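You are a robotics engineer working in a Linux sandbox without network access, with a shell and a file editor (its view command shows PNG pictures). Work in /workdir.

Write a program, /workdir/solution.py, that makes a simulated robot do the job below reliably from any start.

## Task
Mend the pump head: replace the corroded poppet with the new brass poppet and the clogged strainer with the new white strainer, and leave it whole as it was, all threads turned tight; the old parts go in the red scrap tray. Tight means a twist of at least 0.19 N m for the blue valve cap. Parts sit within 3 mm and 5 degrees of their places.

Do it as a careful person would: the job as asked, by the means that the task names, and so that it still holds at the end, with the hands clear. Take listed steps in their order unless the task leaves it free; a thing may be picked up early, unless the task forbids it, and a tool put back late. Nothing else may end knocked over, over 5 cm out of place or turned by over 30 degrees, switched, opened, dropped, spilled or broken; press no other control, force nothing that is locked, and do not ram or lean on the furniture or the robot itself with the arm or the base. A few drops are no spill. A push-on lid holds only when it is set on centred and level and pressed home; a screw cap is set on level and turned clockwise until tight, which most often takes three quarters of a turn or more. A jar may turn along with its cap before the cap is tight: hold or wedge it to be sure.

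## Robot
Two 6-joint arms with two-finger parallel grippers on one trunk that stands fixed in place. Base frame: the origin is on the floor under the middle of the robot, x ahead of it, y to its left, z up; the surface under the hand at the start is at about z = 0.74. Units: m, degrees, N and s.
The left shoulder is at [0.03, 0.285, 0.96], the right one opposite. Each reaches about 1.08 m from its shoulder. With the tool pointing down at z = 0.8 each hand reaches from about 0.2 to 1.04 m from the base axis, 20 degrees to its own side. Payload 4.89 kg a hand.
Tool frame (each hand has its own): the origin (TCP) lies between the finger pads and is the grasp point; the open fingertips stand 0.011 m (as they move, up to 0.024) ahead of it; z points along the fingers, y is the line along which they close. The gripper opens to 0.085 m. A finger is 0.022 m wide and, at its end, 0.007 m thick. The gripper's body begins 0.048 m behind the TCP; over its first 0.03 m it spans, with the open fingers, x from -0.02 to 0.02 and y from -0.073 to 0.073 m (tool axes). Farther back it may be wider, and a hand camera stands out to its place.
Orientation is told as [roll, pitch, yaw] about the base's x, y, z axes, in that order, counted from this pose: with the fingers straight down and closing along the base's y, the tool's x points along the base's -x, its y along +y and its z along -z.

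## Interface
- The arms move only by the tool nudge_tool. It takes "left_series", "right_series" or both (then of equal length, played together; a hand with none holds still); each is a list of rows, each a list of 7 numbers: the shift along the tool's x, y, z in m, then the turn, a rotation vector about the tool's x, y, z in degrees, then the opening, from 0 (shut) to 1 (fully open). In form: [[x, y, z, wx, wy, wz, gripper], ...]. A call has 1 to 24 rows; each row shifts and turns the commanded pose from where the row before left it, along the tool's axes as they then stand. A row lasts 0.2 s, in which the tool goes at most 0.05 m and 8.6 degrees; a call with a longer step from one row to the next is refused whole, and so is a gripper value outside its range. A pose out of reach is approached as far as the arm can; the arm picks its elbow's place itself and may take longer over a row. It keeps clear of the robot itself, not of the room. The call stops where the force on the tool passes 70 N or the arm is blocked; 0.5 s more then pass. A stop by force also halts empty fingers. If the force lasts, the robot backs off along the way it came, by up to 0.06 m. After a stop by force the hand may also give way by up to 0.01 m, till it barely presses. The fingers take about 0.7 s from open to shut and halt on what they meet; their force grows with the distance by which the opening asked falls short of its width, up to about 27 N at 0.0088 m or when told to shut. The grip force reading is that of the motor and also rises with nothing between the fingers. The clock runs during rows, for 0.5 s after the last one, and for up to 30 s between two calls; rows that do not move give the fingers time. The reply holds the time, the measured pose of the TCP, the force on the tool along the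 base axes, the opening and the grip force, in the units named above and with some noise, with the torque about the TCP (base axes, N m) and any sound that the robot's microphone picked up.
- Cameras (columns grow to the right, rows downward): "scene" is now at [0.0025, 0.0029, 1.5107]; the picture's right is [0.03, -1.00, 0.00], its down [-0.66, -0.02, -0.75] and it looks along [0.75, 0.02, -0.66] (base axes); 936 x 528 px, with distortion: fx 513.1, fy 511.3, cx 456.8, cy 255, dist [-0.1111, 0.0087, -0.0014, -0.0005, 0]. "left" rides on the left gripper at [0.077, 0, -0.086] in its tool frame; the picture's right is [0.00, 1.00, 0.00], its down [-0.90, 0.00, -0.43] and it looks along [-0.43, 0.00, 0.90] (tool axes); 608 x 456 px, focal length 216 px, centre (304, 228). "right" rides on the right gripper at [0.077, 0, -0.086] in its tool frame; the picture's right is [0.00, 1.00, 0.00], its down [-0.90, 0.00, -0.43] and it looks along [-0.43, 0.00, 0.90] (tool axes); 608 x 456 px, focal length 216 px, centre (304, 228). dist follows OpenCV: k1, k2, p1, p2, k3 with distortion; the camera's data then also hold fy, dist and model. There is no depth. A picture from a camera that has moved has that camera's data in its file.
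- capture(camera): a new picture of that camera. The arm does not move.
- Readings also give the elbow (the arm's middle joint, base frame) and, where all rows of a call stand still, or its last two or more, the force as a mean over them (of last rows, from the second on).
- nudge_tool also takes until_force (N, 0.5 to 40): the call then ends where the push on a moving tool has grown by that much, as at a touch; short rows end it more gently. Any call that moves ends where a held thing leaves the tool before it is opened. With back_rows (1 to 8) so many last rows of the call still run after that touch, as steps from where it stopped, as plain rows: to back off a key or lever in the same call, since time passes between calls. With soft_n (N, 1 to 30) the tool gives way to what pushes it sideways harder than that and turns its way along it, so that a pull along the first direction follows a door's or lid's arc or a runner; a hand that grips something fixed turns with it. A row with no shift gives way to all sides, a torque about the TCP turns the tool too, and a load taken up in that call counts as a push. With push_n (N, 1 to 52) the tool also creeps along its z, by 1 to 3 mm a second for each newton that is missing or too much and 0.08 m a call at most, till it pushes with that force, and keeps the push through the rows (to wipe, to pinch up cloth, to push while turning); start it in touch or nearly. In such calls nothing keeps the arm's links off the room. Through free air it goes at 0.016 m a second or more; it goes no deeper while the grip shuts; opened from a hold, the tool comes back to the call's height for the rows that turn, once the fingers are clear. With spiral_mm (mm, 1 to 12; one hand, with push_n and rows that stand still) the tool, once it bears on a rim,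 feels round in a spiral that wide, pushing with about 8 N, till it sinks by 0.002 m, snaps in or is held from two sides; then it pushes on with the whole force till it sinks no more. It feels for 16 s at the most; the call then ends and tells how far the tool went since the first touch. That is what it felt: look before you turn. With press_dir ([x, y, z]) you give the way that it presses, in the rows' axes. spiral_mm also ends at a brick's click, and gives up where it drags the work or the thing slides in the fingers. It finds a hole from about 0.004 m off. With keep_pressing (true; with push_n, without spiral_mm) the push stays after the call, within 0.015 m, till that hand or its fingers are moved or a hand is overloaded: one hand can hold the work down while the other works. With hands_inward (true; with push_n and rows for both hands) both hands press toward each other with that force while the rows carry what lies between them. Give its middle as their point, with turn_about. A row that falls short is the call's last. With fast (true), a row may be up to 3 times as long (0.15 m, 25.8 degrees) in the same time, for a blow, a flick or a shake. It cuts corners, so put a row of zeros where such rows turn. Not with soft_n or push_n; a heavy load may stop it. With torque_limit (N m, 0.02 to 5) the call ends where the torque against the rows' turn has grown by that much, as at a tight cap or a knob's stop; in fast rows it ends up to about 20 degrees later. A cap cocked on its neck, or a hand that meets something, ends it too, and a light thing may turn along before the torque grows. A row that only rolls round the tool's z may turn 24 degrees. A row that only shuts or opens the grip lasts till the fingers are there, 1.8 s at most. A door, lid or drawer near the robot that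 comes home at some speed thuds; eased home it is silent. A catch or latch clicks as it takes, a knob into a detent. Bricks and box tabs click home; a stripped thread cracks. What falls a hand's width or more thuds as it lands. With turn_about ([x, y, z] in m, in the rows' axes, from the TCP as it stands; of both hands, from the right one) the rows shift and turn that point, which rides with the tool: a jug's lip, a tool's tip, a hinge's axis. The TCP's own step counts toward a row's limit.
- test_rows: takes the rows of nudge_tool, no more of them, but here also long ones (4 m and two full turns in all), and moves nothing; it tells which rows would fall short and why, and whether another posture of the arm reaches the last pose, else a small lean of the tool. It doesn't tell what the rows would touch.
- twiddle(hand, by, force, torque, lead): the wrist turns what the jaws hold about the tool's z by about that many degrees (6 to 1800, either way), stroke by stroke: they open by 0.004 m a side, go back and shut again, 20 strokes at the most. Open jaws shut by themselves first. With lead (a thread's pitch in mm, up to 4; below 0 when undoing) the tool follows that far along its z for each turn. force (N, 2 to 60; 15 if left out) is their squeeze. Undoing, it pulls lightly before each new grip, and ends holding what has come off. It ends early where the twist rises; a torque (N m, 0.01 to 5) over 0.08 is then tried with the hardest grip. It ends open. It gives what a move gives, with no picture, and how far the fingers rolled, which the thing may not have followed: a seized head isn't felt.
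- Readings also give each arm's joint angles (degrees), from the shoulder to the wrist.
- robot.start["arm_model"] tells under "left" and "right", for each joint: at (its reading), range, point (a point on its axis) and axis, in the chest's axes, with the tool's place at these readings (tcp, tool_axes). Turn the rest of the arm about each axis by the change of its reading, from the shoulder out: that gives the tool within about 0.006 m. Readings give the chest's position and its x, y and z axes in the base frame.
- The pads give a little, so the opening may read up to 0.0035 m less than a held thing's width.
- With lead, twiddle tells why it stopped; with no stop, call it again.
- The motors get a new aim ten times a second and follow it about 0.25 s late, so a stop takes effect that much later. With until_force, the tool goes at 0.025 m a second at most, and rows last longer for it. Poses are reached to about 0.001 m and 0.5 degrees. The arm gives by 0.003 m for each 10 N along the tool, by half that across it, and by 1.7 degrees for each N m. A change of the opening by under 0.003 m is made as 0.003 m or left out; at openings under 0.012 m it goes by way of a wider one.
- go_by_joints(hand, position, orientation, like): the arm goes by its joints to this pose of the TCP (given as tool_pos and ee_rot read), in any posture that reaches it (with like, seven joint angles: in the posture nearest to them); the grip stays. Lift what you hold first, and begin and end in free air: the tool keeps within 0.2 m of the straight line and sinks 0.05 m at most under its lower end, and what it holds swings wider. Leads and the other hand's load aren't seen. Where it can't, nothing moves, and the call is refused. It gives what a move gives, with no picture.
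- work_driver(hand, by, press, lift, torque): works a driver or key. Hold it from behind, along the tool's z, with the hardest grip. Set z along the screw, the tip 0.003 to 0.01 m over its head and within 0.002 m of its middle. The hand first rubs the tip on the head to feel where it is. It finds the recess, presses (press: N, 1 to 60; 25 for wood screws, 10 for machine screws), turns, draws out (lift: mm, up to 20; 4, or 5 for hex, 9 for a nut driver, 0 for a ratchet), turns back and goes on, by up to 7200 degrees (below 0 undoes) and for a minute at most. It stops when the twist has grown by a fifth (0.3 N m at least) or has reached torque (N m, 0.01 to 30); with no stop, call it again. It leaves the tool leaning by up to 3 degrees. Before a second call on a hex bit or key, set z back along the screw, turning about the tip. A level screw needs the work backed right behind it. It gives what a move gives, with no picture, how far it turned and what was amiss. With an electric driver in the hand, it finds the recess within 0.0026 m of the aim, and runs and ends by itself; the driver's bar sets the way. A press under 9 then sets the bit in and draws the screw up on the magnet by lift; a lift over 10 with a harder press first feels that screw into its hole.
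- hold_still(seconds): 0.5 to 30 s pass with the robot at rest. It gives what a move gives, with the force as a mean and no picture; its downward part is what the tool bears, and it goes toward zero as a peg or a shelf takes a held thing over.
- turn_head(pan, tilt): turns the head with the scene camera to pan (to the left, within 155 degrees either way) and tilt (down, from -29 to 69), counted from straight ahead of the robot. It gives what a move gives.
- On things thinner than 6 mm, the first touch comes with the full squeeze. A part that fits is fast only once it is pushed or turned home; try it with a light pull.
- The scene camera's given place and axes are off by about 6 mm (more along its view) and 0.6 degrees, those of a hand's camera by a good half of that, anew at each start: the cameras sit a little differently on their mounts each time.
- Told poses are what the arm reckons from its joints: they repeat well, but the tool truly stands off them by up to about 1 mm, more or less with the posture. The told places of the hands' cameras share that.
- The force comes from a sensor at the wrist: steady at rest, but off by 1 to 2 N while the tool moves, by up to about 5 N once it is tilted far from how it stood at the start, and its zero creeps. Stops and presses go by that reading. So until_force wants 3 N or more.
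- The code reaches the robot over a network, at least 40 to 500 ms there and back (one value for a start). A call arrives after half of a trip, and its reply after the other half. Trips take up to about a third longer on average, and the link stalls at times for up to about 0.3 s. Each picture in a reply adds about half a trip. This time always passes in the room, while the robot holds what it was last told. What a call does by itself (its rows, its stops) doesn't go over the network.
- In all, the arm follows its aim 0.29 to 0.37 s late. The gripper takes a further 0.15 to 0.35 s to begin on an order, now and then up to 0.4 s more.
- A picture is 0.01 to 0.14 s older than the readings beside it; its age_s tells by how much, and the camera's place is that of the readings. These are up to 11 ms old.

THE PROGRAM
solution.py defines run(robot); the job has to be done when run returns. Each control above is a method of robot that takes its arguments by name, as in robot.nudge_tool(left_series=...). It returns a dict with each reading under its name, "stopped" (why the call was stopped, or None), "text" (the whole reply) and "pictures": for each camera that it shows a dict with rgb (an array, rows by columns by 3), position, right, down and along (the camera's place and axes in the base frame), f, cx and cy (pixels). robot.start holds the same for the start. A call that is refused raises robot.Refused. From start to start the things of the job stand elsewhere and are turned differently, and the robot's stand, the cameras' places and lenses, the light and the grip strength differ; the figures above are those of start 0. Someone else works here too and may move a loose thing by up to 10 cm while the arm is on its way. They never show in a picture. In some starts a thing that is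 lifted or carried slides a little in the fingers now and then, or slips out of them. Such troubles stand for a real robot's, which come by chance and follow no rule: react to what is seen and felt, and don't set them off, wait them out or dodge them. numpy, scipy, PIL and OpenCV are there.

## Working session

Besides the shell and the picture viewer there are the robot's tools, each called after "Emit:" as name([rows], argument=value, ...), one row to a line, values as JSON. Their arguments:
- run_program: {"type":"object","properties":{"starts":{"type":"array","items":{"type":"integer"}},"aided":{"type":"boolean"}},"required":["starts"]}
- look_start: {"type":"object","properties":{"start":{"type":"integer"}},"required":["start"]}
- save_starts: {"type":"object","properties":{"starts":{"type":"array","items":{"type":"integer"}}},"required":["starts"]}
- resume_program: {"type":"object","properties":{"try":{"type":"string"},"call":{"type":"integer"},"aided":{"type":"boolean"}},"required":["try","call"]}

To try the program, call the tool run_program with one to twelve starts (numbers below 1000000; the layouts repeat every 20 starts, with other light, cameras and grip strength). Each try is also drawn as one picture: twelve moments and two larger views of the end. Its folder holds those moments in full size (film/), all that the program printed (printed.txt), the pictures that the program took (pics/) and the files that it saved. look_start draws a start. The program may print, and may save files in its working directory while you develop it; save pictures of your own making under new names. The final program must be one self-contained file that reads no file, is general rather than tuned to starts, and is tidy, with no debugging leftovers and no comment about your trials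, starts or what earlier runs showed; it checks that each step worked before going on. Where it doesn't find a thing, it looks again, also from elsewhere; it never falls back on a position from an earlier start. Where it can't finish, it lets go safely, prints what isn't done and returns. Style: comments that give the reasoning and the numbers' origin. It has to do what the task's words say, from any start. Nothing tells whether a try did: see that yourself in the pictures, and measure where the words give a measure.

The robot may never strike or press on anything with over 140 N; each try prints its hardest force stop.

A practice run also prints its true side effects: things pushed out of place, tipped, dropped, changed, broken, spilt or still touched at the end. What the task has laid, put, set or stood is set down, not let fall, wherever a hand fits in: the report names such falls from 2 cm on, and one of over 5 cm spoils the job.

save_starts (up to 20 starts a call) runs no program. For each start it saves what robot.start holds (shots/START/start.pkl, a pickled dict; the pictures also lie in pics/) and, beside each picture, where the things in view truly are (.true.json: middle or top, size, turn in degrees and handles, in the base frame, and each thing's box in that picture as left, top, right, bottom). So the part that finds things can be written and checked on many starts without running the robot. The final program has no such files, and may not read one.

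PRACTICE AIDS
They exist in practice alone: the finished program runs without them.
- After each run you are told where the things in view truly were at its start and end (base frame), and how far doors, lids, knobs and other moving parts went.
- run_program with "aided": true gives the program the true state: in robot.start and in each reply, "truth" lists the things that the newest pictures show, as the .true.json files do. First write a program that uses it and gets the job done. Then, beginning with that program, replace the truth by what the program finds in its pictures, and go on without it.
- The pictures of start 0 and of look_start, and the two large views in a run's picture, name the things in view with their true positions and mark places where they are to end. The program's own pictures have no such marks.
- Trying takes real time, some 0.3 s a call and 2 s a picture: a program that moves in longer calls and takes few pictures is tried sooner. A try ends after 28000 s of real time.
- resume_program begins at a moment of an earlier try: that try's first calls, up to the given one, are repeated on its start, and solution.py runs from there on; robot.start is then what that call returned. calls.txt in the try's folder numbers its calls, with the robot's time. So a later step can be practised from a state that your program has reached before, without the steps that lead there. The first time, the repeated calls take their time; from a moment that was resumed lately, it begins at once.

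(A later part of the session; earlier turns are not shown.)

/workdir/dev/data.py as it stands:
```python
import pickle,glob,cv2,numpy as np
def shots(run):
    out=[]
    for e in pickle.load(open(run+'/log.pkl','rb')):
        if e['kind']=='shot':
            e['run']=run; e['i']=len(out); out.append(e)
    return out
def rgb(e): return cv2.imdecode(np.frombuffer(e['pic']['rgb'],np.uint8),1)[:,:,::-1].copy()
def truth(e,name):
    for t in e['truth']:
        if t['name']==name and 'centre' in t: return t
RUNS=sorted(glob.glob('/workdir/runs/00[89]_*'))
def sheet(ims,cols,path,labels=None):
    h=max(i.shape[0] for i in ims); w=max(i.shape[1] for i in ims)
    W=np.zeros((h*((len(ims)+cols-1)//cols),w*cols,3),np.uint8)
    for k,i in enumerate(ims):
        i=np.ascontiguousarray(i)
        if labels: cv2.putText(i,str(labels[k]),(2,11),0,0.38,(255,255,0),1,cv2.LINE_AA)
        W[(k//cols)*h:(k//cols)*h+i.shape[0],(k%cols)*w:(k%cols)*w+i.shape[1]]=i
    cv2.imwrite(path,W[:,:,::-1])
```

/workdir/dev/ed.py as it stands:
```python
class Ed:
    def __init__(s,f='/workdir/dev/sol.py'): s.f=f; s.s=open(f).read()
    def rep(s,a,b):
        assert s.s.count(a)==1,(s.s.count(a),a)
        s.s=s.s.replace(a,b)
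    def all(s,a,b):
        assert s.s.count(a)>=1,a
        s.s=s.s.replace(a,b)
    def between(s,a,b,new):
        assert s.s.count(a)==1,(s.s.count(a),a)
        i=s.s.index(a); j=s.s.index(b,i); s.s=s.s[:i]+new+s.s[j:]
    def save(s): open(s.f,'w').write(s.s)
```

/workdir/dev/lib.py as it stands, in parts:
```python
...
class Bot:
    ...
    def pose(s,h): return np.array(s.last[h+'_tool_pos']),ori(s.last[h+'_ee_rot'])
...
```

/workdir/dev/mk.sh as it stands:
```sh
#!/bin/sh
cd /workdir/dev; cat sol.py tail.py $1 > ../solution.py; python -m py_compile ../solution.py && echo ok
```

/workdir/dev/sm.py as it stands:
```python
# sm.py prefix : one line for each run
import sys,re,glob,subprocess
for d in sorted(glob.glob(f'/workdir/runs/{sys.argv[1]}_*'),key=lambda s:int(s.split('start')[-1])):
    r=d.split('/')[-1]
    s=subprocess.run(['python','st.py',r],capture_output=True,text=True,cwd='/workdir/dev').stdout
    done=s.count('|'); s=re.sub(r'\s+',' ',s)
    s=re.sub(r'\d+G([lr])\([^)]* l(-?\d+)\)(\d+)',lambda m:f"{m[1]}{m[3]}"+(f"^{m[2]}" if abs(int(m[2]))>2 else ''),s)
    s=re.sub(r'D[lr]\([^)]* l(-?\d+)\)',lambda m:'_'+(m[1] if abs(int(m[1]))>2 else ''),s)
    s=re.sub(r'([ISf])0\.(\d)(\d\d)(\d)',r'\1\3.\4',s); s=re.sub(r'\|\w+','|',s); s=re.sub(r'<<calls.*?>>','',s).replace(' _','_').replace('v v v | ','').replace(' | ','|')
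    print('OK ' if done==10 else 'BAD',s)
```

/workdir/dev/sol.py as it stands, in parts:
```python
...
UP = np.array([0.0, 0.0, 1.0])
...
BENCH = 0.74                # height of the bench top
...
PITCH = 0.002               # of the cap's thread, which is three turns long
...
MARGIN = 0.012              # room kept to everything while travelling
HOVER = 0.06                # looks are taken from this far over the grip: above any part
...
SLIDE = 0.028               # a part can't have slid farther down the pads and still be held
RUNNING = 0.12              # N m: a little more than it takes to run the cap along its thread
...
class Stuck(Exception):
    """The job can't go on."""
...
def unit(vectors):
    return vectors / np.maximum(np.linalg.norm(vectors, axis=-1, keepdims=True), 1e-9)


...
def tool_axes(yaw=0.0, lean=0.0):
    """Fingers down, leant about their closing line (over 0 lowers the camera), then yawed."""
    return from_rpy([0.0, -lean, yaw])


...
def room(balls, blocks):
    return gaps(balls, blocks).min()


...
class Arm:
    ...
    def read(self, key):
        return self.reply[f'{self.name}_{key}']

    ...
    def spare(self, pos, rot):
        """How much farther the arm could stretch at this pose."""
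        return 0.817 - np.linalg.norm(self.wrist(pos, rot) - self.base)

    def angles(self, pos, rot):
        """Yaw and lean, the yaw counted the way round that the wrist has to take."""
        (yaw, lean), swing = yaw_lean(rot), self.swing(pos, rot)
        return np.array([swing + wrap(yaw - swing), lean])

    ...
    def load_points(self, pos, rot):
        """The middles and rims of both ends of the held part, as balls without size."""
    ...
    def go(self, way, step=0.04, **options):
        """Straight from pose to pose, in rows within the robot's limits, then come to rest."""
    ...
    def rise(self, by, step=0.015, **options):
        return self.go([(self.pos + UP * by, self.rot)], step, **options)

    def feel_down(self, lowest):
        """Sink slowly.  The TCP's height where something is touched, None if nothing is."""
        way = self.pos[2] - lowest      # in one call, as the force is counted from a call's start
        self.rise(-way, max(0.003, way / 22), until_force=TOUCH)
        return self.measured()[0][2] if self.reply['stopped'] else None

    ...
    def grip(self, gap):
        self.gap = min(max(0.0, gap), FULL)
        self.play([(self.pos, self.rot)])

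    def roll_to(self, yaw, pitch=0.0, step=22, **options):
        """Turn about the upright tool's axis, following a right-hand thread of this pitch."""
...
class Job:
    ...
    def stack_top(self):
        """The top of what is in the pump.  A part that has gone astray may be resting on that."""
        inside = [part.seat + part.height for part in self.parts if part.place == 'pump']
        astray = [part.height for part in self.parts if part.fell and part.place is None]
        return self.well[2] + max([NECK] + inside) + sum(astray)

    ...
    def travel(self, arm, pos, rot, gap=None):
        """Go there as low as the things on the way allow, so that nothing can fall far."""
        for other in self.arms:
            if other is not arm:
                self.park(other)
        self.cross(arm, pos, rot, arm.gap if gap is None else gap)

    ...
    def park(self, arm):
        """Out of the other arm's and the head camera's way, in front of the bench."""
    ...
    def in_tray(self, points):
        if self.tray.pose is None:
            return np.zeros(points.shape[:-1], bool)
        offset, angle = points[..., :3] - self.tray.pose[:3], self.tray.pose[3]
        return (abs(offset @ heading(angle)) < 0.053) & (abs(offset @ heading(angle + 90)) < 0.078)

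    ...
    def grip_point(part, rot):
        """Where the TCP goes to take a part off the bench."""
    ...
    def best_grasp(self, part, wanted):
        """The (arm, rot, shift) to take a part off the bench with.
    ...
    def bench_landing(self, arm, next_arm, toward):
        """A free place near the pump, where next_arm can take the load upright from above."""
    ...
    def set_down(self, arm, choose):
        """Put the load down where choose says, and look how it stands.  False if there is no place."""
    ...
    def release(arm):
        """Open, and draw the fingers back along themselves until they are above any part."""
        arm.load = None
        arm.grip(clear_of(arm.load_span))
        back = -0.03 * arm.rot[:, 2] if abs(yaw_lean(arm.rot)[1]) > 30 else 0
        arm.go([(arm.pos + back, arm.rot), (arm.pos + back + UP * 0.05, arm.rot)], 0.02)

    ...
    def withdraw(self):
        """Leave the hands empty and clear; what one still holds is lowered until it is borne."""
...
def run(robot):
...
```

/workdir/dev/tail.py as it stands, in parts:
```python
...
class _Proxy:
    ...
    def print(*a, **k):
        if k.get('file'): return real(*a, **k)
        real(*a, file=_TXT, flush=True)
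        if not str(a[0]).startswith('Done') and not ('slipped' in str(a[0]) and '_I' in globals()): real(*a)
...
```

```bash
cd /workdir; grep -B7 -A3 "slipped out" runs/023_start60/log.txt | sed -e 's/F\[[^]]*\] Tz [-0-9.]*//' | cut -c1-260; echo; tail -28 runs/023_start66/log.txt | cut -c1-330 | sed -e 's/Tz [-0-9.]*//'; echo; python dev/st.py 023_start52 | cut -c1-900
```

```text
136 0.0 SHOT#23 right [picture<look<take_from_bench<carry]
     find spring 0.92 [0.7096 0.0812 0.74   0.     0.    ] err [-0.4  0.2] tilt 0 cpu 0.5
137 323.3 r x2 [0.7099, 0.0815, 0.8161] [0.0, -0.2, 0.1]  op 0.0428  [go<take_from_bench<carry] 
138 326.2 r x7 [0.7097, 0.0815, 0.7706] [0.0, -0.2, 0.1]  op 0.0428 {'until_force': 6} [go<take_from_bench<carry] 
139 328.4 r x1 [0.7097, 0.0815, 0.7706] [0.0, -0.2, 0.1]  op 0.0184  [grip<close_on<take_from_bench<carry] 
140 330.3 r x5 [0.7097, 0.0816, 0.831] [0.1, 0.2, 0.1]  op 0.0184  [go<rise<take_from_bench<carry] 
141 332.3 r x11 [0.7954, 0.0275, 0.9506] [0.2, 0.2, 0.1]  op 0.0  [go<cross<travel<insert<carry] ['heard: thud, thud', 'stopped in row 7 (right hand): the held thing left the tool; the commanded pose is now the measured one']
The spring slipped out of the fingers.
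142 335.9 hold_still x0 [0.7955, 0.0275, 0.9511] [0.1, 0.2, 0.1]  op 0.0 {'seconds': 3} [note_slip<carry] ['heard: thud']
143 337.6 r x4 [0.7958, 0.0274, 0.9807] [0.1, 0.2, 0.1]  op 0.0  [go<rise<note_slip<carry] 
144 343.0 r x23 [0.5007, -0.4193, 1.0002] [-0.1, 0.0, 0.1]  op 0.0  [go<cross<park<travel<view_over] 

148 314.8 r x7 [0.7113, -0.0998, 0.771] [0.3, -0.2, 0.0] F[0.3, -0.6, 0.6]  op 0.0432 {'until_force': 6} [go<take_from_bench<carry] 
149 316.2 r x1 [0.7113, -0.0998, 0.7711] [0.3, -0.2, 0.0] F[0.2, -0.3, 0.3]  op 0.0185  [grip<close_on<take_from_bench<carry] 
150 317.9 r x5 [0.7111, -0.0998, 0.8308] [0.3, -0.1, 0.0] F[-0.1, -0.7, -0.2]  op 0.0185  [go<rise<take_from_bench<carry] 
151 320.8 r x11 [0.84, -0.0006, 0.9543] [0.3, -0.2, 0.0] F[0.1, -0.4, 0.0]  op 0.0185  [go<cross<travel<insert<carry] 
152 321.9 r x2 [0.84, -0.0005, 0.9535] [0.3, -0.2, 0.0] F[-0.4, -0.5, 0.5]  op 0.0185  [go<settle<insert<carry] 
153 327.0 r x24 [0.8398, -0.0005, 0.893] [0.3, -0.2, 0.0] F[0.1, -0.3, 1.1]  op 0.0185 {'until_force': 4.0} [go<rise<feel_down<insert<carry] ["stopped in row 23 (right hand): the force on the tool changed by as much as was asked; the commanded pose now lies on the row's li"]
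154 328.4 r x1 [0.8398, -0.0005, 0.8931] [0.3, -0.2, 0.0] F[0.3, -0.5, 0.1]  op 0.0428  [grip<release<insert<carry] 
155 330.1 r x5 [0.8394, -0.0004, 0.9431] [0.3, -0.2, 0.0] F[-0.1, -0.6, 0.2]  op 0.0428  [go<release<insert<carry] 
156 331.7 r x2 [0.8404, -0.0004, 0.9338] [0.2, -0.1, 0.0] F[0.3, -0.7, 0.4]  op 0.0  [go<cross<travel<feel_top<feel_pump] 
157 332.6 r x1 [0.8404, -0.0004, 0.9339] [0.2, -0.1, 0.0] F[0.1, -0.5, 0.4]  op 0.0  [grip<feel_top<feel_pump<seated<carry] 
158 334.9 r x10 [0.8402, -0.0003, 0.918] [0.2, -0.1, 0.0] F[0.0, -0.6, 1.0]  op 0.0 {'until_force': 4.0} [go<rise<feel_down<feel_top<feel_pump] ["stopped in row 9 (right hand): the force on the tool changed by as much as was asked; the commanded pose now lies on the row's lin"]
159 336.2 r x3 [0.8402, -0.0005, 0.9341] [0.2, -0.1, 0.0] F[-0.1, -0.4, 0.2]  op 0.0  [go<rise<feel_top<feel_pump<seated] 
Done: refit the spring.
160 340.4 r x10 [0.9134, -0.1003, 0.8398] [-0.3, 0.1, -15.1] F[0.5, -0.8, 0.5]  op 0.064  [go<cross<travel<take_from_bench<carry] 
161 0.0 SHOT#24 right [picture<look<take_from_bench<carry]
     find white strainer 1.14 [ 0.919  -0.1011  0.74    0.      0.    ] err [-0.   0.9] tilt 0 cpu 0.3
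162 342.1 r x2 [0.9132, -0.1002, 0.8251] [-0.3, 0.1, -15.0] F[0.1, -0.6, 0.1]  op 0.064  [go<take_from_bench<carry] 
163 343.2 r x2 [0.9132, -0.0991, 0.8252] [-0.3, 0.1, -15.0] F[-0.2, -0.7, 0.1]  op 0.064  [go<settle<take_from_bench<carry] 
164 345.8 r x7 [0.9127, -0.0993, 0.7803] [-0.3, 0.1, -15.0] F[0.0, -0.4, 0.7]  op 0.064 {'until_force': 6} [go<take_from_bench<carry] 
165 347.7 r x1 [0.9127, -0.0994, 0.7802] [-0.3, 0.1, -15.0] F[-0.1, -0.7, 0.5]  op 0.04  [grip<close_on<take_from_bench<carry] 
166 349.6 r x6 [0.9129, -0.0993, 0.8402] [-0.3, 0.1, -15.0] F[0.2, -0.3, -0.5]  op 0.04  [go<rise<take_from_bench<carry] 
167 351.5 r x12 [0.8744, -0.0532, 0.9524] [-0.1, -0.2, -8.1] F[0.0, -0.2, 0.1]  op 0.04  [go<cross<travel<insert<carry] ['right hand out of reach, approached as far as the arm can: row 6 (row 6: joint 3 at its end (1 is at the shoulder); short by 0.01 ']
Stopped: the right arm was held up on its way.  Not done: fit the white strainer; screw the cap tight; see that the old parts are in the tray.
168 357.0 r x24 [0.8743, -0.0535, 0.8419] [0.1, -0.2, -8.0] F[-1.1, -0.7, 2.3]  op 0.04 {'until_force': 4.0} [go<rise<feel_down<withdraw] ["stopped in row 15 (right hand): the force on the tool changed by as much as was asked; the commanded pose now lies on the row's li"]
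169 358.3 r x1 [0.8762, -0.0572, 0.8415] [0.1, 0.0, -8.5] F[5.3, -7.6, -0.6]  op 0.0624  [grip<release<withdraw] 
170 360.0 r x5 [0.8747, -0.053, 0.8928] [0.1, -0.2, -8.0] F[0.1, -0.4, -0.1]  op 0.064  [go<release<withdraw] 
171 365.5 r x24 [0.4997, -0.4193, 1.0016] [-0.3, -0.1, -0.3] F[0.7, -0.6, -0.1]  op 0.064  [go<cross<park<withdraw] 
calls 171 cpu 35

023_start52 f0.9288 v v v |find
   f0.9347 74Gr(0.84,-0.10,0.899 y-0 l-0)57 <<The valve cap slipped>> v v v v v v v v v v v v v v v v f0.9349 127Gr(0.84,-0.10,0.898 y0 l0)57 f0.9349 147Gr(0.84,-0.10,0.897 y-0 l0)57 Dr(0.69,-0.10,0.775 y-0 l-0) |take
   158Gr(0.84,-0.10,0.891 y-0 l-0)40 Dr(0.87,-0.38,0.783 y0 l-0) |scrap
   172Gr(0.84,-0.10,0.892 y-0 l-0)18 Dr(0.81,0.08,0.770 y-0 l-0) |take
   184Gr(0.84,-0.10,0.891 y-0 l-0)12 Dr(0.87,-0.34,0.783 y-90 l-0) |scrap
   200Gr(0.69,0.04,0.780 y30 l0)12 I0.8962 S0.8920 f0.9155 |fit
   216Gr(0.81,0.08,0.771 y30 l0)19 I0.8932 f0.9177 |refit
   235Gl(0.95,0.15,0.780 y30 l8)40 Dl(0.81,0.08,0.780 y0 l8) 251Gr(0.81,0.08,0.780 y30 l-0)40 I0.8916 f0.9230 |fit
   ends:shut 275Gr(0.69,-0.10,0.776 y30 l-0)58 I0.8985 f0.9349 T0.35 f0.9290 |screw
   v v v |see
   <<calls 343 cpu 89>>
```

```bash
cd /workdir/dev; python - <<'E'
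from ed import Ed
e=Ed()
e.between('''    def travel(self, arm, pos, rot, gap=None):''','''    def park(self, arm):''','''    def travel(self, arm, pos, rot, gap=None):
        """Go there, with this opening, once the other arm is out of the way."""
        for other in self.arms:
            if other is not arm:
                self.park(other)
        self.cross(arm, pos, rot, arm.gap if gap is None else gap)

    def cross(self, arm, pos, rot, gap):
        for _ in range(3):      # where the arm falls short of a pose, it plans anew from there
            way = self.way(arm, pos, rot, gap)
            arm.gap = gap
            if arm.go(way, 0.045) or np.linalg.norm(arm.pos - way[-1][0]) < 0.02:
                return
            if arm.reply['stopped']:
                break
        raise Stuck(f'the {arm.name} arm was held up on its way')

    def way(self, arm, pos, rot, gap):
        """Poses that lead there as low as the things on the way allow, so that nothing can fall far."""
        blocks = np.vstack([self.blocks(), (0, 0, 0, 2, 2, 0, BENCH)])
        start, end = arm.angles(arm.pos, arm.rot), arm.angles(pos, rot)
        count = 1 + int(max(np.linalg.norm(pos - arm.pos) / 0.025, np.linalg.norm(end - start) / 7))
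        points = np.linspace(arm.pos, pos, count + 1)
        rots = [tool_axes(*angles) for angles in np.linspace(start, end, count + 1)]
        floors = np.zeros(count + 1)

        def make_room(i):
            point, axes = points[i], rots[i]
            for _ in range(80):
                balls = np.vstack([arm.balls(point, axes, width) for width in (gap, arm.gap)])
                if arm.load:    # it may hang lower than it was gripped
                    balls = np.vstack([balls, arm.load_points(point - UP * (SLIDE - MARGIN), axes)])
                if room(balls, blocks) < MARGIN:
                    point[2] = floors[i] = point[2] + 0.003
                elif arm.spare(point, axes) < 0.002 and 0 < i < count:
                    point += 0.004 * unit((arm.base - point) * [1, 1, 0])
                else:
                    return

        for i in range(count + 1):
            make_room(i)
        # Rise a step before an obstacle and sink a step after it.
        points[:, 2] = [max(point[2], *floors[max(0, i - 1):i + 2]) for i, point in enumerate(points)]
        for i in range(1, count):
            make_room(i)
        way = list(zip(points, rots))[0 if points[0, 2] > arm.pos[2] else 1:]
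        return way if floors[-1] else way + [(pos, rot)]

''')
e.rep('''        if part is not self.cap:
            raise Stuck(f'the {part.name} does not come out of the pump')
        # Caught by the very start of the thread, it turns back only once it has been run in a little.
        arm.roll_to(-60, PITCH, 12, torque_limit=RUNNING)
        self.release(arm)
        part.place = 'pump'
''','''        if part is self.cap:    # caught by the very start of the thread, it has to be run in a little
            arm.roll_to(-60, PITCH, 12, torque_limit=RUNNING)
        self.release(arm)
        part.place = 'pump'
        if part is not self.cap:
            raise Stuck(f'the {part.name} does not come out of the pump')
''')
e.between('''    def withdraw(self):''','''def run(robot):''','''    def withdraw(self):
        """Leave the hands empty and clear.  What one still holds goes on the bench, or else is
        lowered until something bears it."""
        for arm in self.arms:
            if arm.load:
                with contextlib.suppress(Stuck):
                    self.set_down(arm, lambda: self.bench_landing(arm, arm, arm.pos))
            if arm.load:
                arm.feel_down(BENCH + 0.02)
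                self.release(arm)
            elif arm.pos[2] < 0.95:
                arm.grip(max(arm.gap, arm.read('opening') + 0.01))
                arm.rise(0.04)
        for arm in self.arms:
            self.park(arm)


''')
e.rep("import itertools\n","import contextlib\nimport itertools\n")
e.save()
E
cat > g6.py <<'E'
# all ways between plausible places stay within reach
from off import *
np.set_printoptions(precision=3)
rng=np.random.default_rng(1); worst=[]
for k in range(240):
    p=[(0.89,0.15),(0.84,0.1),(0.84,0),(0.84,-0.1),(0.84,0.05),(0.84,-0.05)][k%6]
    j=Job(Fake); j.well=np.array([*p,0.852]); j.tray.pose=np.array([p[0]+0.03,p[1]-0.27,0.74,0,0]); j.leaflet.pose=np.array([p[0]+0.32,p[1]-0.1,0.74,0,0])
    j.main=j.arms[p[1]>0.01]; j.cap.place=j.old_strainer.place=None
    part=j.new_strainer if k%2 else j.cap
    if part is j.cap: j.new_strainer.place='pump'
    while 1:
        part.pose=np.array([rng.uniform(0.66,0.97),p[1]+rng.uniform(-.2,.35),0.74,0,0])
        if room(np.array([[*part.pose[:3],part.radius]]),j.blocks())>0.01 and not j.in_tray(part.pose):
            try: arm,rot,shift=j.best_grasp(part,j.main)
            except Stuck: continue
            if arm is j.main and rot[2,2]<-0.999: break
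    arm.pos=j.grip_point(part,rot)+shift+UP*HOVER; arm.rot=rot; arm.gap=0.03
    arm.load=part; arm.load_axis=np.array([0,0,-1.]); arm.load_foot=np.array([0,0,part.hold])
    above=j.well+UP*(part.hold+j.stack_top()+SLIDE+0.002-0.852)
    way=j.way(arm,above,tool_axes(),0.03)
    sp=[arm.spare(*w) for w in way]
    B=j.blocks(); rm=min(room(arm.load_points(a[0]*(1-s)+b[0]*s,a[1]),B) for a,b in zip(way,way[1:]) for s in (0,.25,.5,.75,1))
    worst.append((round(min(sp),4),int(np.argmin(sp)),len(way),round(rm,4),p,part.name,part.pose[:2].round(3).tolist()))
worst.sort(); print(*worst[:6],sep='\n'); worst.sort(key=lambda w:w[3]); print(*worst[:4],sep='\n')
E
python g6.py | sed 's/np\.[a-z_0-9A-Z]*//g'
```

```text
((-0.001), 0, 18, (0.0186), (0.84, -0.05), 'white strainer', [0.824, 0.086])
((0.0021), 7, 12, (0.0287), (0.84, 0), 'valve cap', [0.734, 0.187])
((0.0027), 6, 11, (0.0261), (0.84, 0), 'valve cap', [0.744, 0.166])
((0.0028), 8, 10, (0.0202), (0.84, 0), 'valve cap', [0.679, 0.004])
((0.0028), 8, 10, (0.0232), (0.84, 0), 'valve cap', [0.724, -0.125])
((0.0028), 8, 10, (0.0237), (0.84, 0), 'valve cap', [0.728, 0.13])
((0.0032), 7, 25, (0.0153), (0.84, -0.1), 'white strainer', [0.928, -0.134])
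((-0.001), 0, 18, (0.0186), (0.84, -0.05), 'white strainer', [0.824, 0.086])
((0.0245), 8, 10, (0.0188), (0.84, 0.05), 'valve cap', [0.746, -0.076])
((0.003), 6, 8, (0.0189), (0.84, 0), 'valve cap', [0.741, 0.032])
```

```bash
cd /workdir; grep -n "def way\|contextlib\|RUNNING\|LEVEL" dev/sol.py; sh dev/mk.sh b4.py
```

```text
17:import contextlib
40:LEVEL = 0.0012              # felt heights agree within this: half the step from poppet to spring
42:RUNNING = 0.12              # N m: a little more than it takes to run the cap along its thread
671:    def way(self, arm, pos, rot, gap):
972:            arm.roll_to(-60, PITCH, 12, torque_limit=RUNNING)
1148:        return error is not None and abs(error) < LEVEL
1181:        if not all(self.stroke(*STROKE[::-1], torque_limit=RUNNING) for _ in range(6)):
1197:        return tight and error is not None and abs(error) < LEVEL
1242:                with contextlib.suppress(Stuck):
ok
```

Emit:
run_program(starts=[1,2,6,7], aided=true)

```text
start 1: the program ran to its end; ended at 1222 s after 509 calls; force stops 0; side effects: none; picture: runs/024_start1/film.png
truly, at the start (base frame, m): brass poppet middle [0.873, 0.259, 0.76], turned 50.0 degrees; white strainer middle [0.766, 0.254, 0.763], turned -147.0 degrees; blue valve cap middle [0.84, 0.1, 0.881], turned -90.0 degrees; red scrap tray top [0.87, -0.17, 0.744], turned -90.0 degrees
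truly, at the end (base frame, m): blue valve cap middle [0.84, 0.1, 0.881], turned -95.0 degrees; corroded poppet middle [0.87, -0.141, 0.764], turned 180.0 degrees; clogged strainer middle [0.87, -0.187, 0.767], turned -90.0 degrees; red scrap tray top [0.87, -0.17, 0.744], turned -90.0 degrees
calls 509 cpu 161

start 2: the program ran to its end; ended at 1254 s after 505 calls; force stops 0; side effects: none; picture: runs/024_start2/film.png
truly, at the start (base frame, m): brass poppet middle [0.732, 0.16, 0.76], turned 56.0 degrees; white strainer middle [0.781, 0.103, 0.763], turned 72.0 degrees; blue valve cap middle [0.89, 0.15, 0.881], turned -90.0 degrees; red scrap tray top [0.92, -0.12, 0.744], turned -90.0 degrees
truly, at the end (base frame, m): white strainer middle [0.891, 0.15, 0.875], turned -146.0 degrees; blue valve cap middle [0.89, 0.15, 0.881], turned -170.0 degrees; corroded poppet middle [0.903, -0.091, 0.764], turned -99.0 degrees; clogged strainer middle [0.92, -0.151, 0.767], turned -90.0 degrees; red scrap tray top [0.92, -0.12, 0.744], turned -90.0 degrees
The valve cap slipped out of the fingers.
calls 505 cpu 159

start 6: the program ran to its end; ended at 998 s after 429 calls; force stops 0; side effects: none; picture: runs/024_start6/film.png
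truly, at the start (base frame, m): brass poppet middle [0.731, 0.139, 0.76], turned -141.0 degrees; white strainer middle [0.919, -0.102, 0.763], turned -41.0 degrees; blue valve cap middle [0.84, 0.0, 0.881], turned -90.0 degrees; red scrap tray top [0.87, -0.27, 0.744], turned -90.0 degrees
truly, at the end (base frame, m): brass poppet middle [0.84, 0.0, 0.872], turned 89.0 degrees; blue valve cap middle [0.84, 0.0, 0.881], turned -79.0 degrees; corroded poppet middle [0.869, -0.3, 0.764], turned -180.0 degrees; clogged strainer middle [0.868, -0.239, 0.767], turned -90.0 degrees; red scrap tray top [0.87, -0.27, 0.744], turned -90.0 degrees
calls 429 cpu 150

start 7: the program ran to its end; ended at 1138 s after 428 calls; force stops 0; side effects: none; picture: runs/024_start7/film.png
truly, at the start (base frame, m): brass poppet middle [0.665, -0.004, 0.76], turned 114.0 degrees; white strainer middle [0.73, 0.133, 0.763], turned 137.0 degrees; blue valve cap middle [0.84, 0.0, 0.881], turned -90.0 degrees; red scrap tray top [0.87, -0.27, 0.744], turned -90.0 degrees; red scrap tray middle [0.87, -0.27, 0.757], turned -90.0 degrees
truly, at the end (base frame, m): white strainer middle [0.84, 0.0, 0.875], turned -116.0 degrees; blue valve cap middle [0.84, 0.0, 0.881], turned 161.0 degrees; corroded poppet middle [0.869, -0.242, 0.764], turned -180.0 degrees; clogged strainer middle [0.869, -0.301, 0.767], turned -90.0 degrees; red scrap tray top [0.87, -0.27, 0.744], turned -90.0 degrees
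calls 428 cpu 149
```

```bash
cd /workdir; cp dev/sol.py dev/sol_v3.py; sh dev/mk.sh
```

```text
ok
```

Emit:
run_program(starts=[66,69,70,71,72,73,74,75,76,77,78,79], aided=true)

```text
start 66: the program ran to its end; ended at 496 s after 241 calls; force stops 0; side effects: none; picture: runs/025_start66/film.png
truly, at the start (base frame, m): brass poppet middle [0.731, 0.139, 0.76], turned -141.0 degrees; white strainer middle [0.919, -0.102, 0.763], turned -41.0 degrees; blue valve cap middle [0.84, 0.0, 0.881], turned -90.0 degrees; red scrap tray top [0.87, -0.27, 0.744], turned -90.0 degrees
truly, at the end (base frame, m): brass poppet middle [0.84, 0.0, 0.872], turned -136.0 degrees; blue valve cap middle [0.84, 0.0, 0.881], turned -6.0 degrees; corroded poppet middle [0.871, -0.301, 0.764], turned -1.0 degrees; clogged strainer middle [0.87, -0.24, 0.767], turned -90.0 degrees; red scrap tray top [0.87, -0.27, 0.744], turned -90.0 degrees
calls 241 cpu 30

start 69: the program ran to its end; ended at 555 s after 259 calls; force stops 0; side effects: none; picture: runs/025_start69/film.png
truly, at the start (base frame, m): brass poppet middle [0.744, 0.143, 0.76], turned 54.0 degrees; white strainer middle [0.967, 0.096, 0.763], turned -10.0 degrees; blue valve cap middle [0.84, -0.05, 0.881], turned -90.0 degrees; red scrap tray top [0.87, -0.32, 0.744], turned -90.0 degrees
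truly, at the end (base frame, m): brass poppet middle [0.84, -0.05, 0.872], turned 54.0 degrees; valve spring middle [0.84, -0.05, 0.878], turned -90.0 degrees; white strainer middle [0.84, -0.05, 0.875], turned -11.0 degrees; blue valve cap middle [0.84, -0.05, 0.881], turned -5.0 degrees; corroded poppet middle [0.872, -0.35, 0.764], turned -179.0 degrees; clogged strainer middle [0.869, -0.29, 0.767], turned -89.0 degrees; red scrap tray top [0.87, -0.32, 0.744], turned -90.0 degrees
calls 259 cpu 33

start 70: the program ran to its end; ended at 659 s after 263 calls; force stops 0; side effects: none; picture: runs/025_start70/film.png
truly, at the start (base frame, m): brass poppet middle [0.871, 0.24, 0.76], turned -48.0 degrees; white strainer middle [0.71, -0.084, 0.763], turned -89.0 degrees; blue valve cap middle [0.84, 0.0, 0.881], turned -90.0 degrees; red scrap tray top [0.87, -0.27, 0.744], turned -90.0 degrees; red scrap tray middle [0.87, -0.27, 0.757], turned -90.0 degrees
truly, at the end (base frame, m): brass poppet middle [0.84, 0.0, 0.872], turned -47.0 degrees; white strainer middle [0.84, -0.001, 0.875], turned -89.0 degrees; blue valve cap middle [0.84, 0.0, 0.881], turned -4.0 degrees; corroded poppet middle [0.87, -0.301, 0.764], turned -170.0 degrees; clogged strainer middle [0.869, -0.241, 0.767], turned -90.0 degrees; red scrap tray top [0.87, -0.27, 0.744], turned -90.0 degrees
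calls 263 cpu 34

start 71: the program ran to its end; ended at 656 s after 274 calls; force stops 0; side effects: none; picture: runs/025_start71/film.png
truly, at the start (base frame, m): brass poppet middle [0.81, 0.152, 0.76], turned -95.0 degrees; white strainer middle [0.742, 0.226, 0.763], turned 176.0 degrees; blue valve cap middle [0.84, 0.0, 0.881], turned -90.0 degrees; red scrap tray top [0.87, -0.27, 0.744], turned -90.0 degrees
truly, at the end (base frame, m): white strainer middle [0.84, 0.0, 0.875], turned 175.0 degrees; blue valve cap middle [0.84, 0.0, 0.881], turned -6.0 degrees; corroded poppet middle [0.869, -0.3, 0.764], turned -1.0 degrees; clogged strainer middle [0.869, -0.241, 0.767], turned -90.0 degrees; red scrap tray top [0.87, -0.27, 0.744], turned -90.0 degrees
calls 274 cpu 37

start 72: the program ran to its end; ended at 564 s after 254 calls; force stops 0; side effects: none; picture: runs/025_start72/film.png
truly, at the start (base frame, m): brass poppet middle [0.686, 0.04, 0.76], turned 128.0 degrees; white strainer middle [0.952, 0.145, 0.763], turned 143.0 degrees; blue valve cap middle [0.84, -0.1, 0.881], turned -90.0 degrees; red scrap tray top [0.87, -0.37, 0.744], turned -90.0 degrees
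truly, at the end (base frame, m): white strainer middle [0.839, -0.099, 0.875], turned 145.0 degrees; blue valve cap middle [0.84, -0.1, 0.881], turned -8.0 degrees; corroded poppet middle [0.87, -0.342, 0.764], turned -180.0 degrees; clogged strainer middle [0.869, -0.401, 0.767], turned -89.0 degrees; red scrap tray top [0.87, -0.37, 0.744], turned -90.0 degrees
calls 254 cpu 32

start 73: the program ran to its end; ended at 579 s after 266 calls; force stops 0; side effects: none; picture: runs/025_start73/film.png
truly, at the start (base frame, m): brass poppet middle [0.671, 0.031, 0.76], turned 11.0 degrees; white strainer middle [0.748, 0.218, 0.763], turned -143.0 degrees; blue valve cap middle [0.84, -0.05, 0.881], turned -90.0 degrees; red scrap tray top [0.87, -0.32, 0.744], turned -90.0 degrees
truly, at the end (base frame, m): white strainer middle [0.841, -0.05, 0.875], turned -143.0 degrees; blue valve cap middle [0.84, -0.05, 0.881], turned -9.0 degrees; corroded poppet middle [0.872, -0.291, 0.764], turned -1.0 degrees; clogged strainer middle [0.87, -0.349, 0.767], turned -90.0 degrees; red scrap tray top [0.87, -0.32, 0.744], turned -90.0 degrees
calls 266 cpu 35

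start 74: the program ran to its end; ended at 640 s after 254 calls; force stops 0; side effects: none; picture: runs/025_start74/film.png
truly, at the start (base frame, m): brass poppet middle [0.747, -0.031, 0.76], turned -51.0 degrees; white strainer middle [0.923, 0.132, 0.763], turned 147.0 degrees; blue valve cap middle [0.84, 0.0, 0.881], turned -90.0 degrees; red scrap tray top [0.87, -0.27, 0.744], turned -90.0 degrees
truly, at the end (base frame, m): white strainer middle [0.84, 0.0, 0.875], turned 132.0 degrees; blue valve cap middle [0.84, 0.0, 0.881], turned -3.0 degrees; corroded poppet middle [0.87, -0.242, 0.764], turned -180.0 degrees; clogged strainer middle [0.869, -0.301, 0.767], turned -89.0 degrees; red scrap tray top [0.87, -0.27, 0.744], turned -90.0 degrees
calls 254 cpu 33

start 75: the program ran to its end; ended at 574 s after 255 calls; force stops 0; side effects: none; picture: runs/025_start75/film.png
truly, at the start (base frame, m): brass poppet middle [0.827, 0.28, 0.76], turned -13.0 degrees; white strainer middle [0.694, 0.208, 0.763], turned -100.0 degrees; blue valve cap middle [0.84, 0.0, 0.881], turned -90.0 degrees; red scrap tray top [0.87, -0.27, 0.744], turned -90.0 degrees
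truly, at the end (base frame, m): brass poppet middle [0.84, 0.0, 0.872], turned -12.0 degrees; valve spring middle [0.84, 0.0, 0.878], turned -90.0 degrees; white strainer middle [0.84, 0.0, 0.875], turned -101.0 degrees; blue valve cap middle [0.84, 0.0, 0.881], turned -7.0 degrees; corroded poppet middle [0.871, -0.241, 0.764], turned -180.0 degrees; clogged strainer middle [0.868, -0.301, 0.767], turned -90.0 degrees; red scrap tray top [0.87, -0.27, 0.744], turned -90.0 degrees
calls 255 cpu 34

start 76: the program ran to its end; ended at 631 s after 279 calls; force stops 0; side effects: none; picture: runs/025_start76/film.png
truly, at the start (base frame, m): brass poppet middle [0.827, 0.273, 0.76], turned 169.0 degrees; white strainer middle [0.81, 0.178, 0.763], turned 96.0 degrees; blue valve cap middle [0.84, 0.0, 0.881], turned -90.0 degrees; red scrap tray top [0.87, -0.27, 0.744], turned -90.0 degrees
truly, at the end (base frame, m): white strainer middle [0.84, -0.001, 0.875], turned 96.0 degrees; blue valve cap middle [0.84, 0.0, 0.881], turned -5.0 degrees; corroded poppet middle [0.871, -0.301, 0.764], turned -180.0 degrees; clogged strainer middle [0.87, -0.241, 0.767], turned -90.0 degrees; red scrap tray top [0.87, -0.27, 0.744], turned -90.0 degrees
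calls 279 cpu 37

start 77: the program ran to its end; ended at 641 s after 262 calls; force stops 0; side effects: none; picture: runs/025_start77/film.png
truly, at the start (base frame, m): brass poppet middle [0.735, 0.02, 0.76], turned 34.0 degrees; white strainer middle [0.79, 0.172, 0.763], turned -16.0 degrees; blue valve cap middle [0.84, 0.0, 0.881], turned -90.0 degrees; red scrap tray top [0.87, -0.27, 0.744], turned -90.0 degrees
truly, at the end (base frame, m): white strainer middle [0.84, 0.001, 0.875], turned -15.0 degrees; blue valve cap middle [0.84, 0.0, 0.881], turned -6.0 degrees; corroded poppet middle [0.87, -0.301, 0.764], turned -179.0 degrees; clogged strainer middle [0.872, -0.241, 0.767], turned -90.0 degrees; red scrap tray top [0.87, -0.27, 0.744], turned -90.0 degrees
calls 262 cpu 34

start 78: the program ran to its end; ended at 678 s after 284 calls; force stops 0; side effects: none; picture: runs/025_start78/film.png
truly, at the start (base frame, m): brass poppet middle [0.839, 0.178, 0.76], turned 96.0 degrees; white strainer middle [0.917, 0.095, 0.763], turned 146.0 degrees; blue valve cap middle [0.84, -0.05, 0.881], turned -90.0 degrees; red scrap tray top [0.87, -0.32, 0.744], turned -90.0 degrees
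truly, at the end (base frame, m): white strainer middle [0.84, -0.049, 0.875], turned 130.0 degrees; blue valve cap middle [0.84, -0.05, 0.881], turned -6.0 degrees; corroded poppet middle [0.869, -0.353, 0.764], turned -179.0 degrees; clogged strainer middle [0.869, -0.291, 0.767], turned -89.0 degrees; red scrap tray top [0.87, -0.32, 0.744], turned -90.0 degrees
calls 284 cpu 39

start 79: the program ran to its end; ended at 546 s after 258 calls; force stops 0; side effects: none; picture: runs/025_start79/film.png
truly, at the start (base frame, m): brass poppet middle [0.718, 0.03, 0.76], turned 124.0 degrees; white strainer middle [0.81, 0.12, 0.763], turned 101.0 degrees; blue valve cap middle [0.84, -0.05, 0.881], turned -90.0 degrees; red scrap tray top [0.87, -0.32, 0.744], turned -90.0 degrees
truly, at the end (base frame, m): white strainer middle [0.84, -0.05, 0.875], turned 131.0 degrees; blue valve cap middle [0.84, -0.05, 0.881], turned -4.0 degrees; corroded poppet middle [0.871, -0.291, 0.764], turned -180.0 degrees; clogged strainer middle [0.869, -0.35, 0.767], turned -89.0 degrees; red scrap tray top [0.87, -0.32, 0.744], turned -90.0 degrees
calls 258 cpu 33
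```

```bash
cd /workdir; python dev/sm.py 025 | cut -c1-220; for r in runs/025_*; do python dev/st.py $(basename $r) | tr -d '\n' | grep -o " I0[.0-9]*\| S0[.0-9]*\| T0[.0-9]*\|!![0-9]*\|<<[^>]*>>" | tr -d '\n'; echo; done
```

```text
OK  025_start66 f29.2 f35.2 r57_|r40_|r18_|r12_|r12 I95.7 S91.6 f16.0|r19 I92.3 f18.2|r40 I92.1 f23.1|r57 I98.6 f35.4 T0.32 f29.2| 
OK  025_start69 f29.2 f35.4 r57_|r40_|r19_|r12_|r12 I92.9 f16.2|r18 I93.2 f18.3|l39^14_14 r39 I92.2 f23.1|r57 I98.4 f35.5 T0.34 f29.3| 
OK  025_start70 f29.4 f35.6 r57_|r40_|r19_|r12_|l12_ r12 I96.4 S92.1 f16.2|r19 I92.4 f18.3|r40 I91.6 f23.3|r57 I98.9 f35.4 T0.36 f29.3| 
OK  025_start71 f28.5 f34.6 r57_|r40_|r18_|r12_|l12_ r12 I95.2 S91.8 f15.4|r19 I92.6 f17.4|l40_ r40 I92.7 f22.3|r57 I98.2 f34.6 T0.37 f28.7| 
OK  025_start72 f28.7 f34.9 r57_|r40_|r18_|r12_|r12 I92.0 f15.8|r19 I92.4 f17.9|l40^8_8 r40 I97.0 S92.8 f22.6|r57 I98.3 f35.0 T0.34 f28.9| 
OK  025_start73 f28.4 f34.4 r57_|r40_|r19_|r12_|r12 I95.6 S91.9 f15.3|r19 I93.6 f17.0|l40_ r40 I91.6 f22.2|r57 I98.2 f34.5 T0.34 f28.5| 
OK  025_start74 f29.5 f35.4 r57_|r40_|r18_|r12_|r12 I96.0 S91.5 f16.3|r19 I92.7 f18.1|l40_ r40 I92.5 f23.2|r57 I99.2 f35.5 T0.32 f29.4| 
OK  025_start75 f29.3 f35.5 r57_|r40_|r19_|r12_|l12_ r12 I95.5 S91.8 f16.1|r18 I92.8 f18.4|r39 I92.1 f23.4|r57 I97.9 f35.7 T0.33 f29.6| 
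OK  025_start76 f28.1 f34.2 r57_|r40_|r18_|r12_|l12_ r12 I92.3 f14.8|r18 I92.4 f16.6|l40_ r40 I92.1 f21.6|r57 I98.3 f34.0 T0.36 f27.8| 
OK  025_start77 f29.3 f35.3 r57_|r40_|r19_|r12_|r12 I95.7 S92.3 f15.9|r18 I93.1 f18.0|l40_ r40 I92.8 f23.0|r57 I98.2 f35.2 T0.34 f29.2| 
OK  025_start78 f29.2 f35.2 r57_|r40_|r18_|r12_|l12_ r12 I95.9 S92.1 f16.3|r18 I93.2 f18.1|l40^8_8 r40 I92.2 f23.0|r57 I97.8 f35.4 T0.34 f29.4| 
OK  025_start79 f29.2 f35.3 r57_|r40_|r18_|r12_|r12 I92.2 f16.2|r19 I92.6 f18.1|l40_ r40 I92.1 f23.1|r57 I98.4 f35.1 T0.31 f29.2| 
 I0.8957 S0.8916 I0.8923 I0.8921 I0.8986 T0.32<<calls 241 cpu 30>>
 I0.8929 I0.8932 I0.8922 I0.8984 T0.34<<calls 259 cpu 33>>
 I0.8964 S0.8921 I0.8924 I0.8916 I0.8989 T0.36<<calls 263 cpu 34>>
 I0.8952 S0.8918 I0.8926 I0.8927 I0.8982 T0.37<<calls 274 cpu 37>>
 I0.8920 I0.8924 I0.8970 S0.8928 I0.8983 T0.34<<calls 254 cpu 32>>
 I0.8956 S0.8919 I0.8936 I0.8916 I0.8982 T0.34<<calls 266 cpu 35>>
 I0.8960 S0.8915 I0.8927 I0.8925 I0.8992 T0.32<<calls 254 cpu 33>>
 I0.8955 S0.8918 I0.8928 I0.8921 I0.8979 T0.33<<calls 255 cpu 34>>
 I0.8923 I0.8924 I0.8921 I0.8983 T0.36<<calls 279 cpu 37>>
 I0.8957 S0.8923 I0.8931 I0.8928 I0.8982 T0.34<<calls 262 cpu 34>>
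 I0.8959 S0.8921 I0.8932 I0.8922 I0.8978 T0.34<<calls 284 cpu 39>>
 I0.8922 I0.8926 I0.8921 I0.8984 T0.31<<calls 258 cpu 33>>
```

```bash
cd /workdir; awk 'length>110' dev/sol.py | wc -l; awk 'length>110 {print FILENAME":"NR": "length}' dev/sol.py | tr '\n' ' '; python -m pyflakes dev/sol.py 2>&1 | head; sed -n 436,530p dev/sol.py
```

```text
5
dev/sol.py:399: 111 dev/sol.py:504: 118 dev/sol.py:624: 119 dev/sol.py:1024: 119 dev/sol.py:1059: 113 
python3.13: No module named pyflakes
        inside = view.sample(view.busy, view.pixels(coils))
        busy = inside.mean(1) - inside.std(1) - view.sample(view.busy, ring).mean(1)
        return 0.6 * (busy + outline + 0.8 * facing * (wire - outline)) + 0.1 * turns


# ---------------------------------------------------------------- moving

class Arm:
    """One arm.  The robot takes relative moves, so the commanded pose is kept track of here."""

    def __init__(self, robot, name):
        self.robot, self.name, self.reply = robot, name, robot.start
        self.side = 1 if name == 'left' else -1
        self.base = np.add(robot.start['arm_model'][name]['point'][0], robot.start['chest position'])
        self.pos, self.rot = self.measured()
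        self.gap = FULL
        self.camera = CAMERA
        self.load = self.load_span = None           # the part that it holds, and how wide that is
        self.load_foot = self.load_axis = None      # in the tool frame

    def read(self, key):
        return self.reply[f'{self.name}_{key}']

    def measured(self):
        return np.array(self.read('tool_pos')), from_rpy(self.read('ee_rot'))

    def picture(self):
        return self.robot.capture(camera=self.name)['pictures'][self.name]

    def look(self):
        pos, rot = self.measured()
        return View(self.picture(), pos + rot @ self.camera, CAMERA_AXES @ rot.T)

    # The lengths are those of the arm's model: 0.242 from the TCP to the last bend, from there
    # 0.134 across and 0.1 along the arm's plane to the wrist, and 0.817 on to the shoulder.

    def swing(self, pos, rot):
        """The heading of the arm's plane at this pose."""
        x, y, _ = pos - 0.242 * rot[:, 2] - self.base
        return np.degrees(np.arctan2(y, x) + self.side * np.arcsin(min(1, 0.134 / np.hypot(x, y))))

    def wrist(self, pos, rot):
        bend, across = pos - 0.242 * rot[:, 2], heading(self.swing(pos, rot) + 90)
        return bend - across * ((bend - self.base) @ across) - 0.1 * unit(np.cross(rot[:, 2], across))

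    def spare(self, pos, rot):
        """How much farther the arm could stretch at this pose."""
        return 0.817 - np.linalg.norm(self.wrist(pos, rot) - self.base)

    def angles(self, pos, rot):
        """Yaw and lean, the yaw counted the way round that the wrist has to take."""
        (yaw, lean), swing = yaw_lean(rot), self.swing(pos, rot)
        return np.array([swing + wrap(yaw - swing), lean])

    def reaches(self, pos, rot):
        """Whether it can work here, from HOVER above.  The wrist rolls 175 from the arm's plane."""
        return (abs(wrap(yaw_lean(rot)[0] - self.swing(pos, rot))) < 168
                and min(self.spare(pos + shift, rot) for shift in (0, UP * (HOVER + 0.01))) > 0.003)

    def balls(self, pos, rot, gap):
        """Balls (x, y, z, radius) that cover the fingers, the gripper, its camera and the wrist."""
        half, tip = gap / 2, tip_reach(gap)
        balls = [(0, 0, -0.075, 0.03), (0, 0, -0.11, 0.042), (0, 0, -0.15, 0.042), (0, 0, -0.2, 0.05),
                 (0, 0, -0.25, 0.06), (0.077, 0, -0.095, 0.03)]
        # A finger thickens from its tip up: (x, y from the pad's face, z from the tip, radius).
        finger = [(0.006, 0.0035, -0.005, 0.005), (0.005, 0.004, -0.016, 0.007),
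                  (0.003, 0.007, -0.029, 0.01), (0, 0.011, -0.043, 0.014)]
        for way in (-1, 1):
            balls += [(side * x, way * (half + y), tip + z, radius) for x, y, z, radius in finger for side in (-1, 1)]
            balls += [(0, way * (half + 0.06) / 2, -0.045, 0.02), (0, way * 0.053, -0.065, 0.022)]
        balls = np.array(balls)
        return np.vstack([np.c_[pos + balls[:, :3] @ rot.T, balls[:, 3]], [*self.wrist(pos, rot), 0.065]])

    def load_points(self, pos, rot):
        """The middles and rims of both ends of the held part, as balls without size."""
        angles = np.arange(12)[:, None] * np.pi / 6
        across = unit(np.cross(self.load_axis, [1, 1, 1]))
        rim = np.cos(angles) * across + np.sin(angles) * np.cross(self.load_axis, across)
        points = [self.load_foot + self.load_axis * z + radius * np.vstack([rim, [0, 0, 0]])
                  for radius, z in ((self.load.radius, 0), (self.load.cylinders[-1][0], self.load.height))]
        return np.c_[pos + np.concatenate(points) @ rot.T, np.zeros(26)]

    def send(self, rows, **options):
        """Play rows (shift, turn).  False if they were cut short; Slipped if the load is gone."""
        series = [[*map(float, row), self.gap / FULL] for row in rows]
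        self.reply = self.robot.nudge_tool(**{f'{self.name}_series': series}, **options)
        whole = not self.reply['stopped'] and 'out of reach' not in self.reply['text']
        if not whole or 'push_n' in options:
            self.pos, self.rot = self.measured()
        if self.load and self.read('opening') < self.gap + 0.003:
            raise Slipped
        return whole

    def play(self, poses, **options):
        """One row to each pose (pos, rot) in turn, in calls of at most 24 rows."""
```

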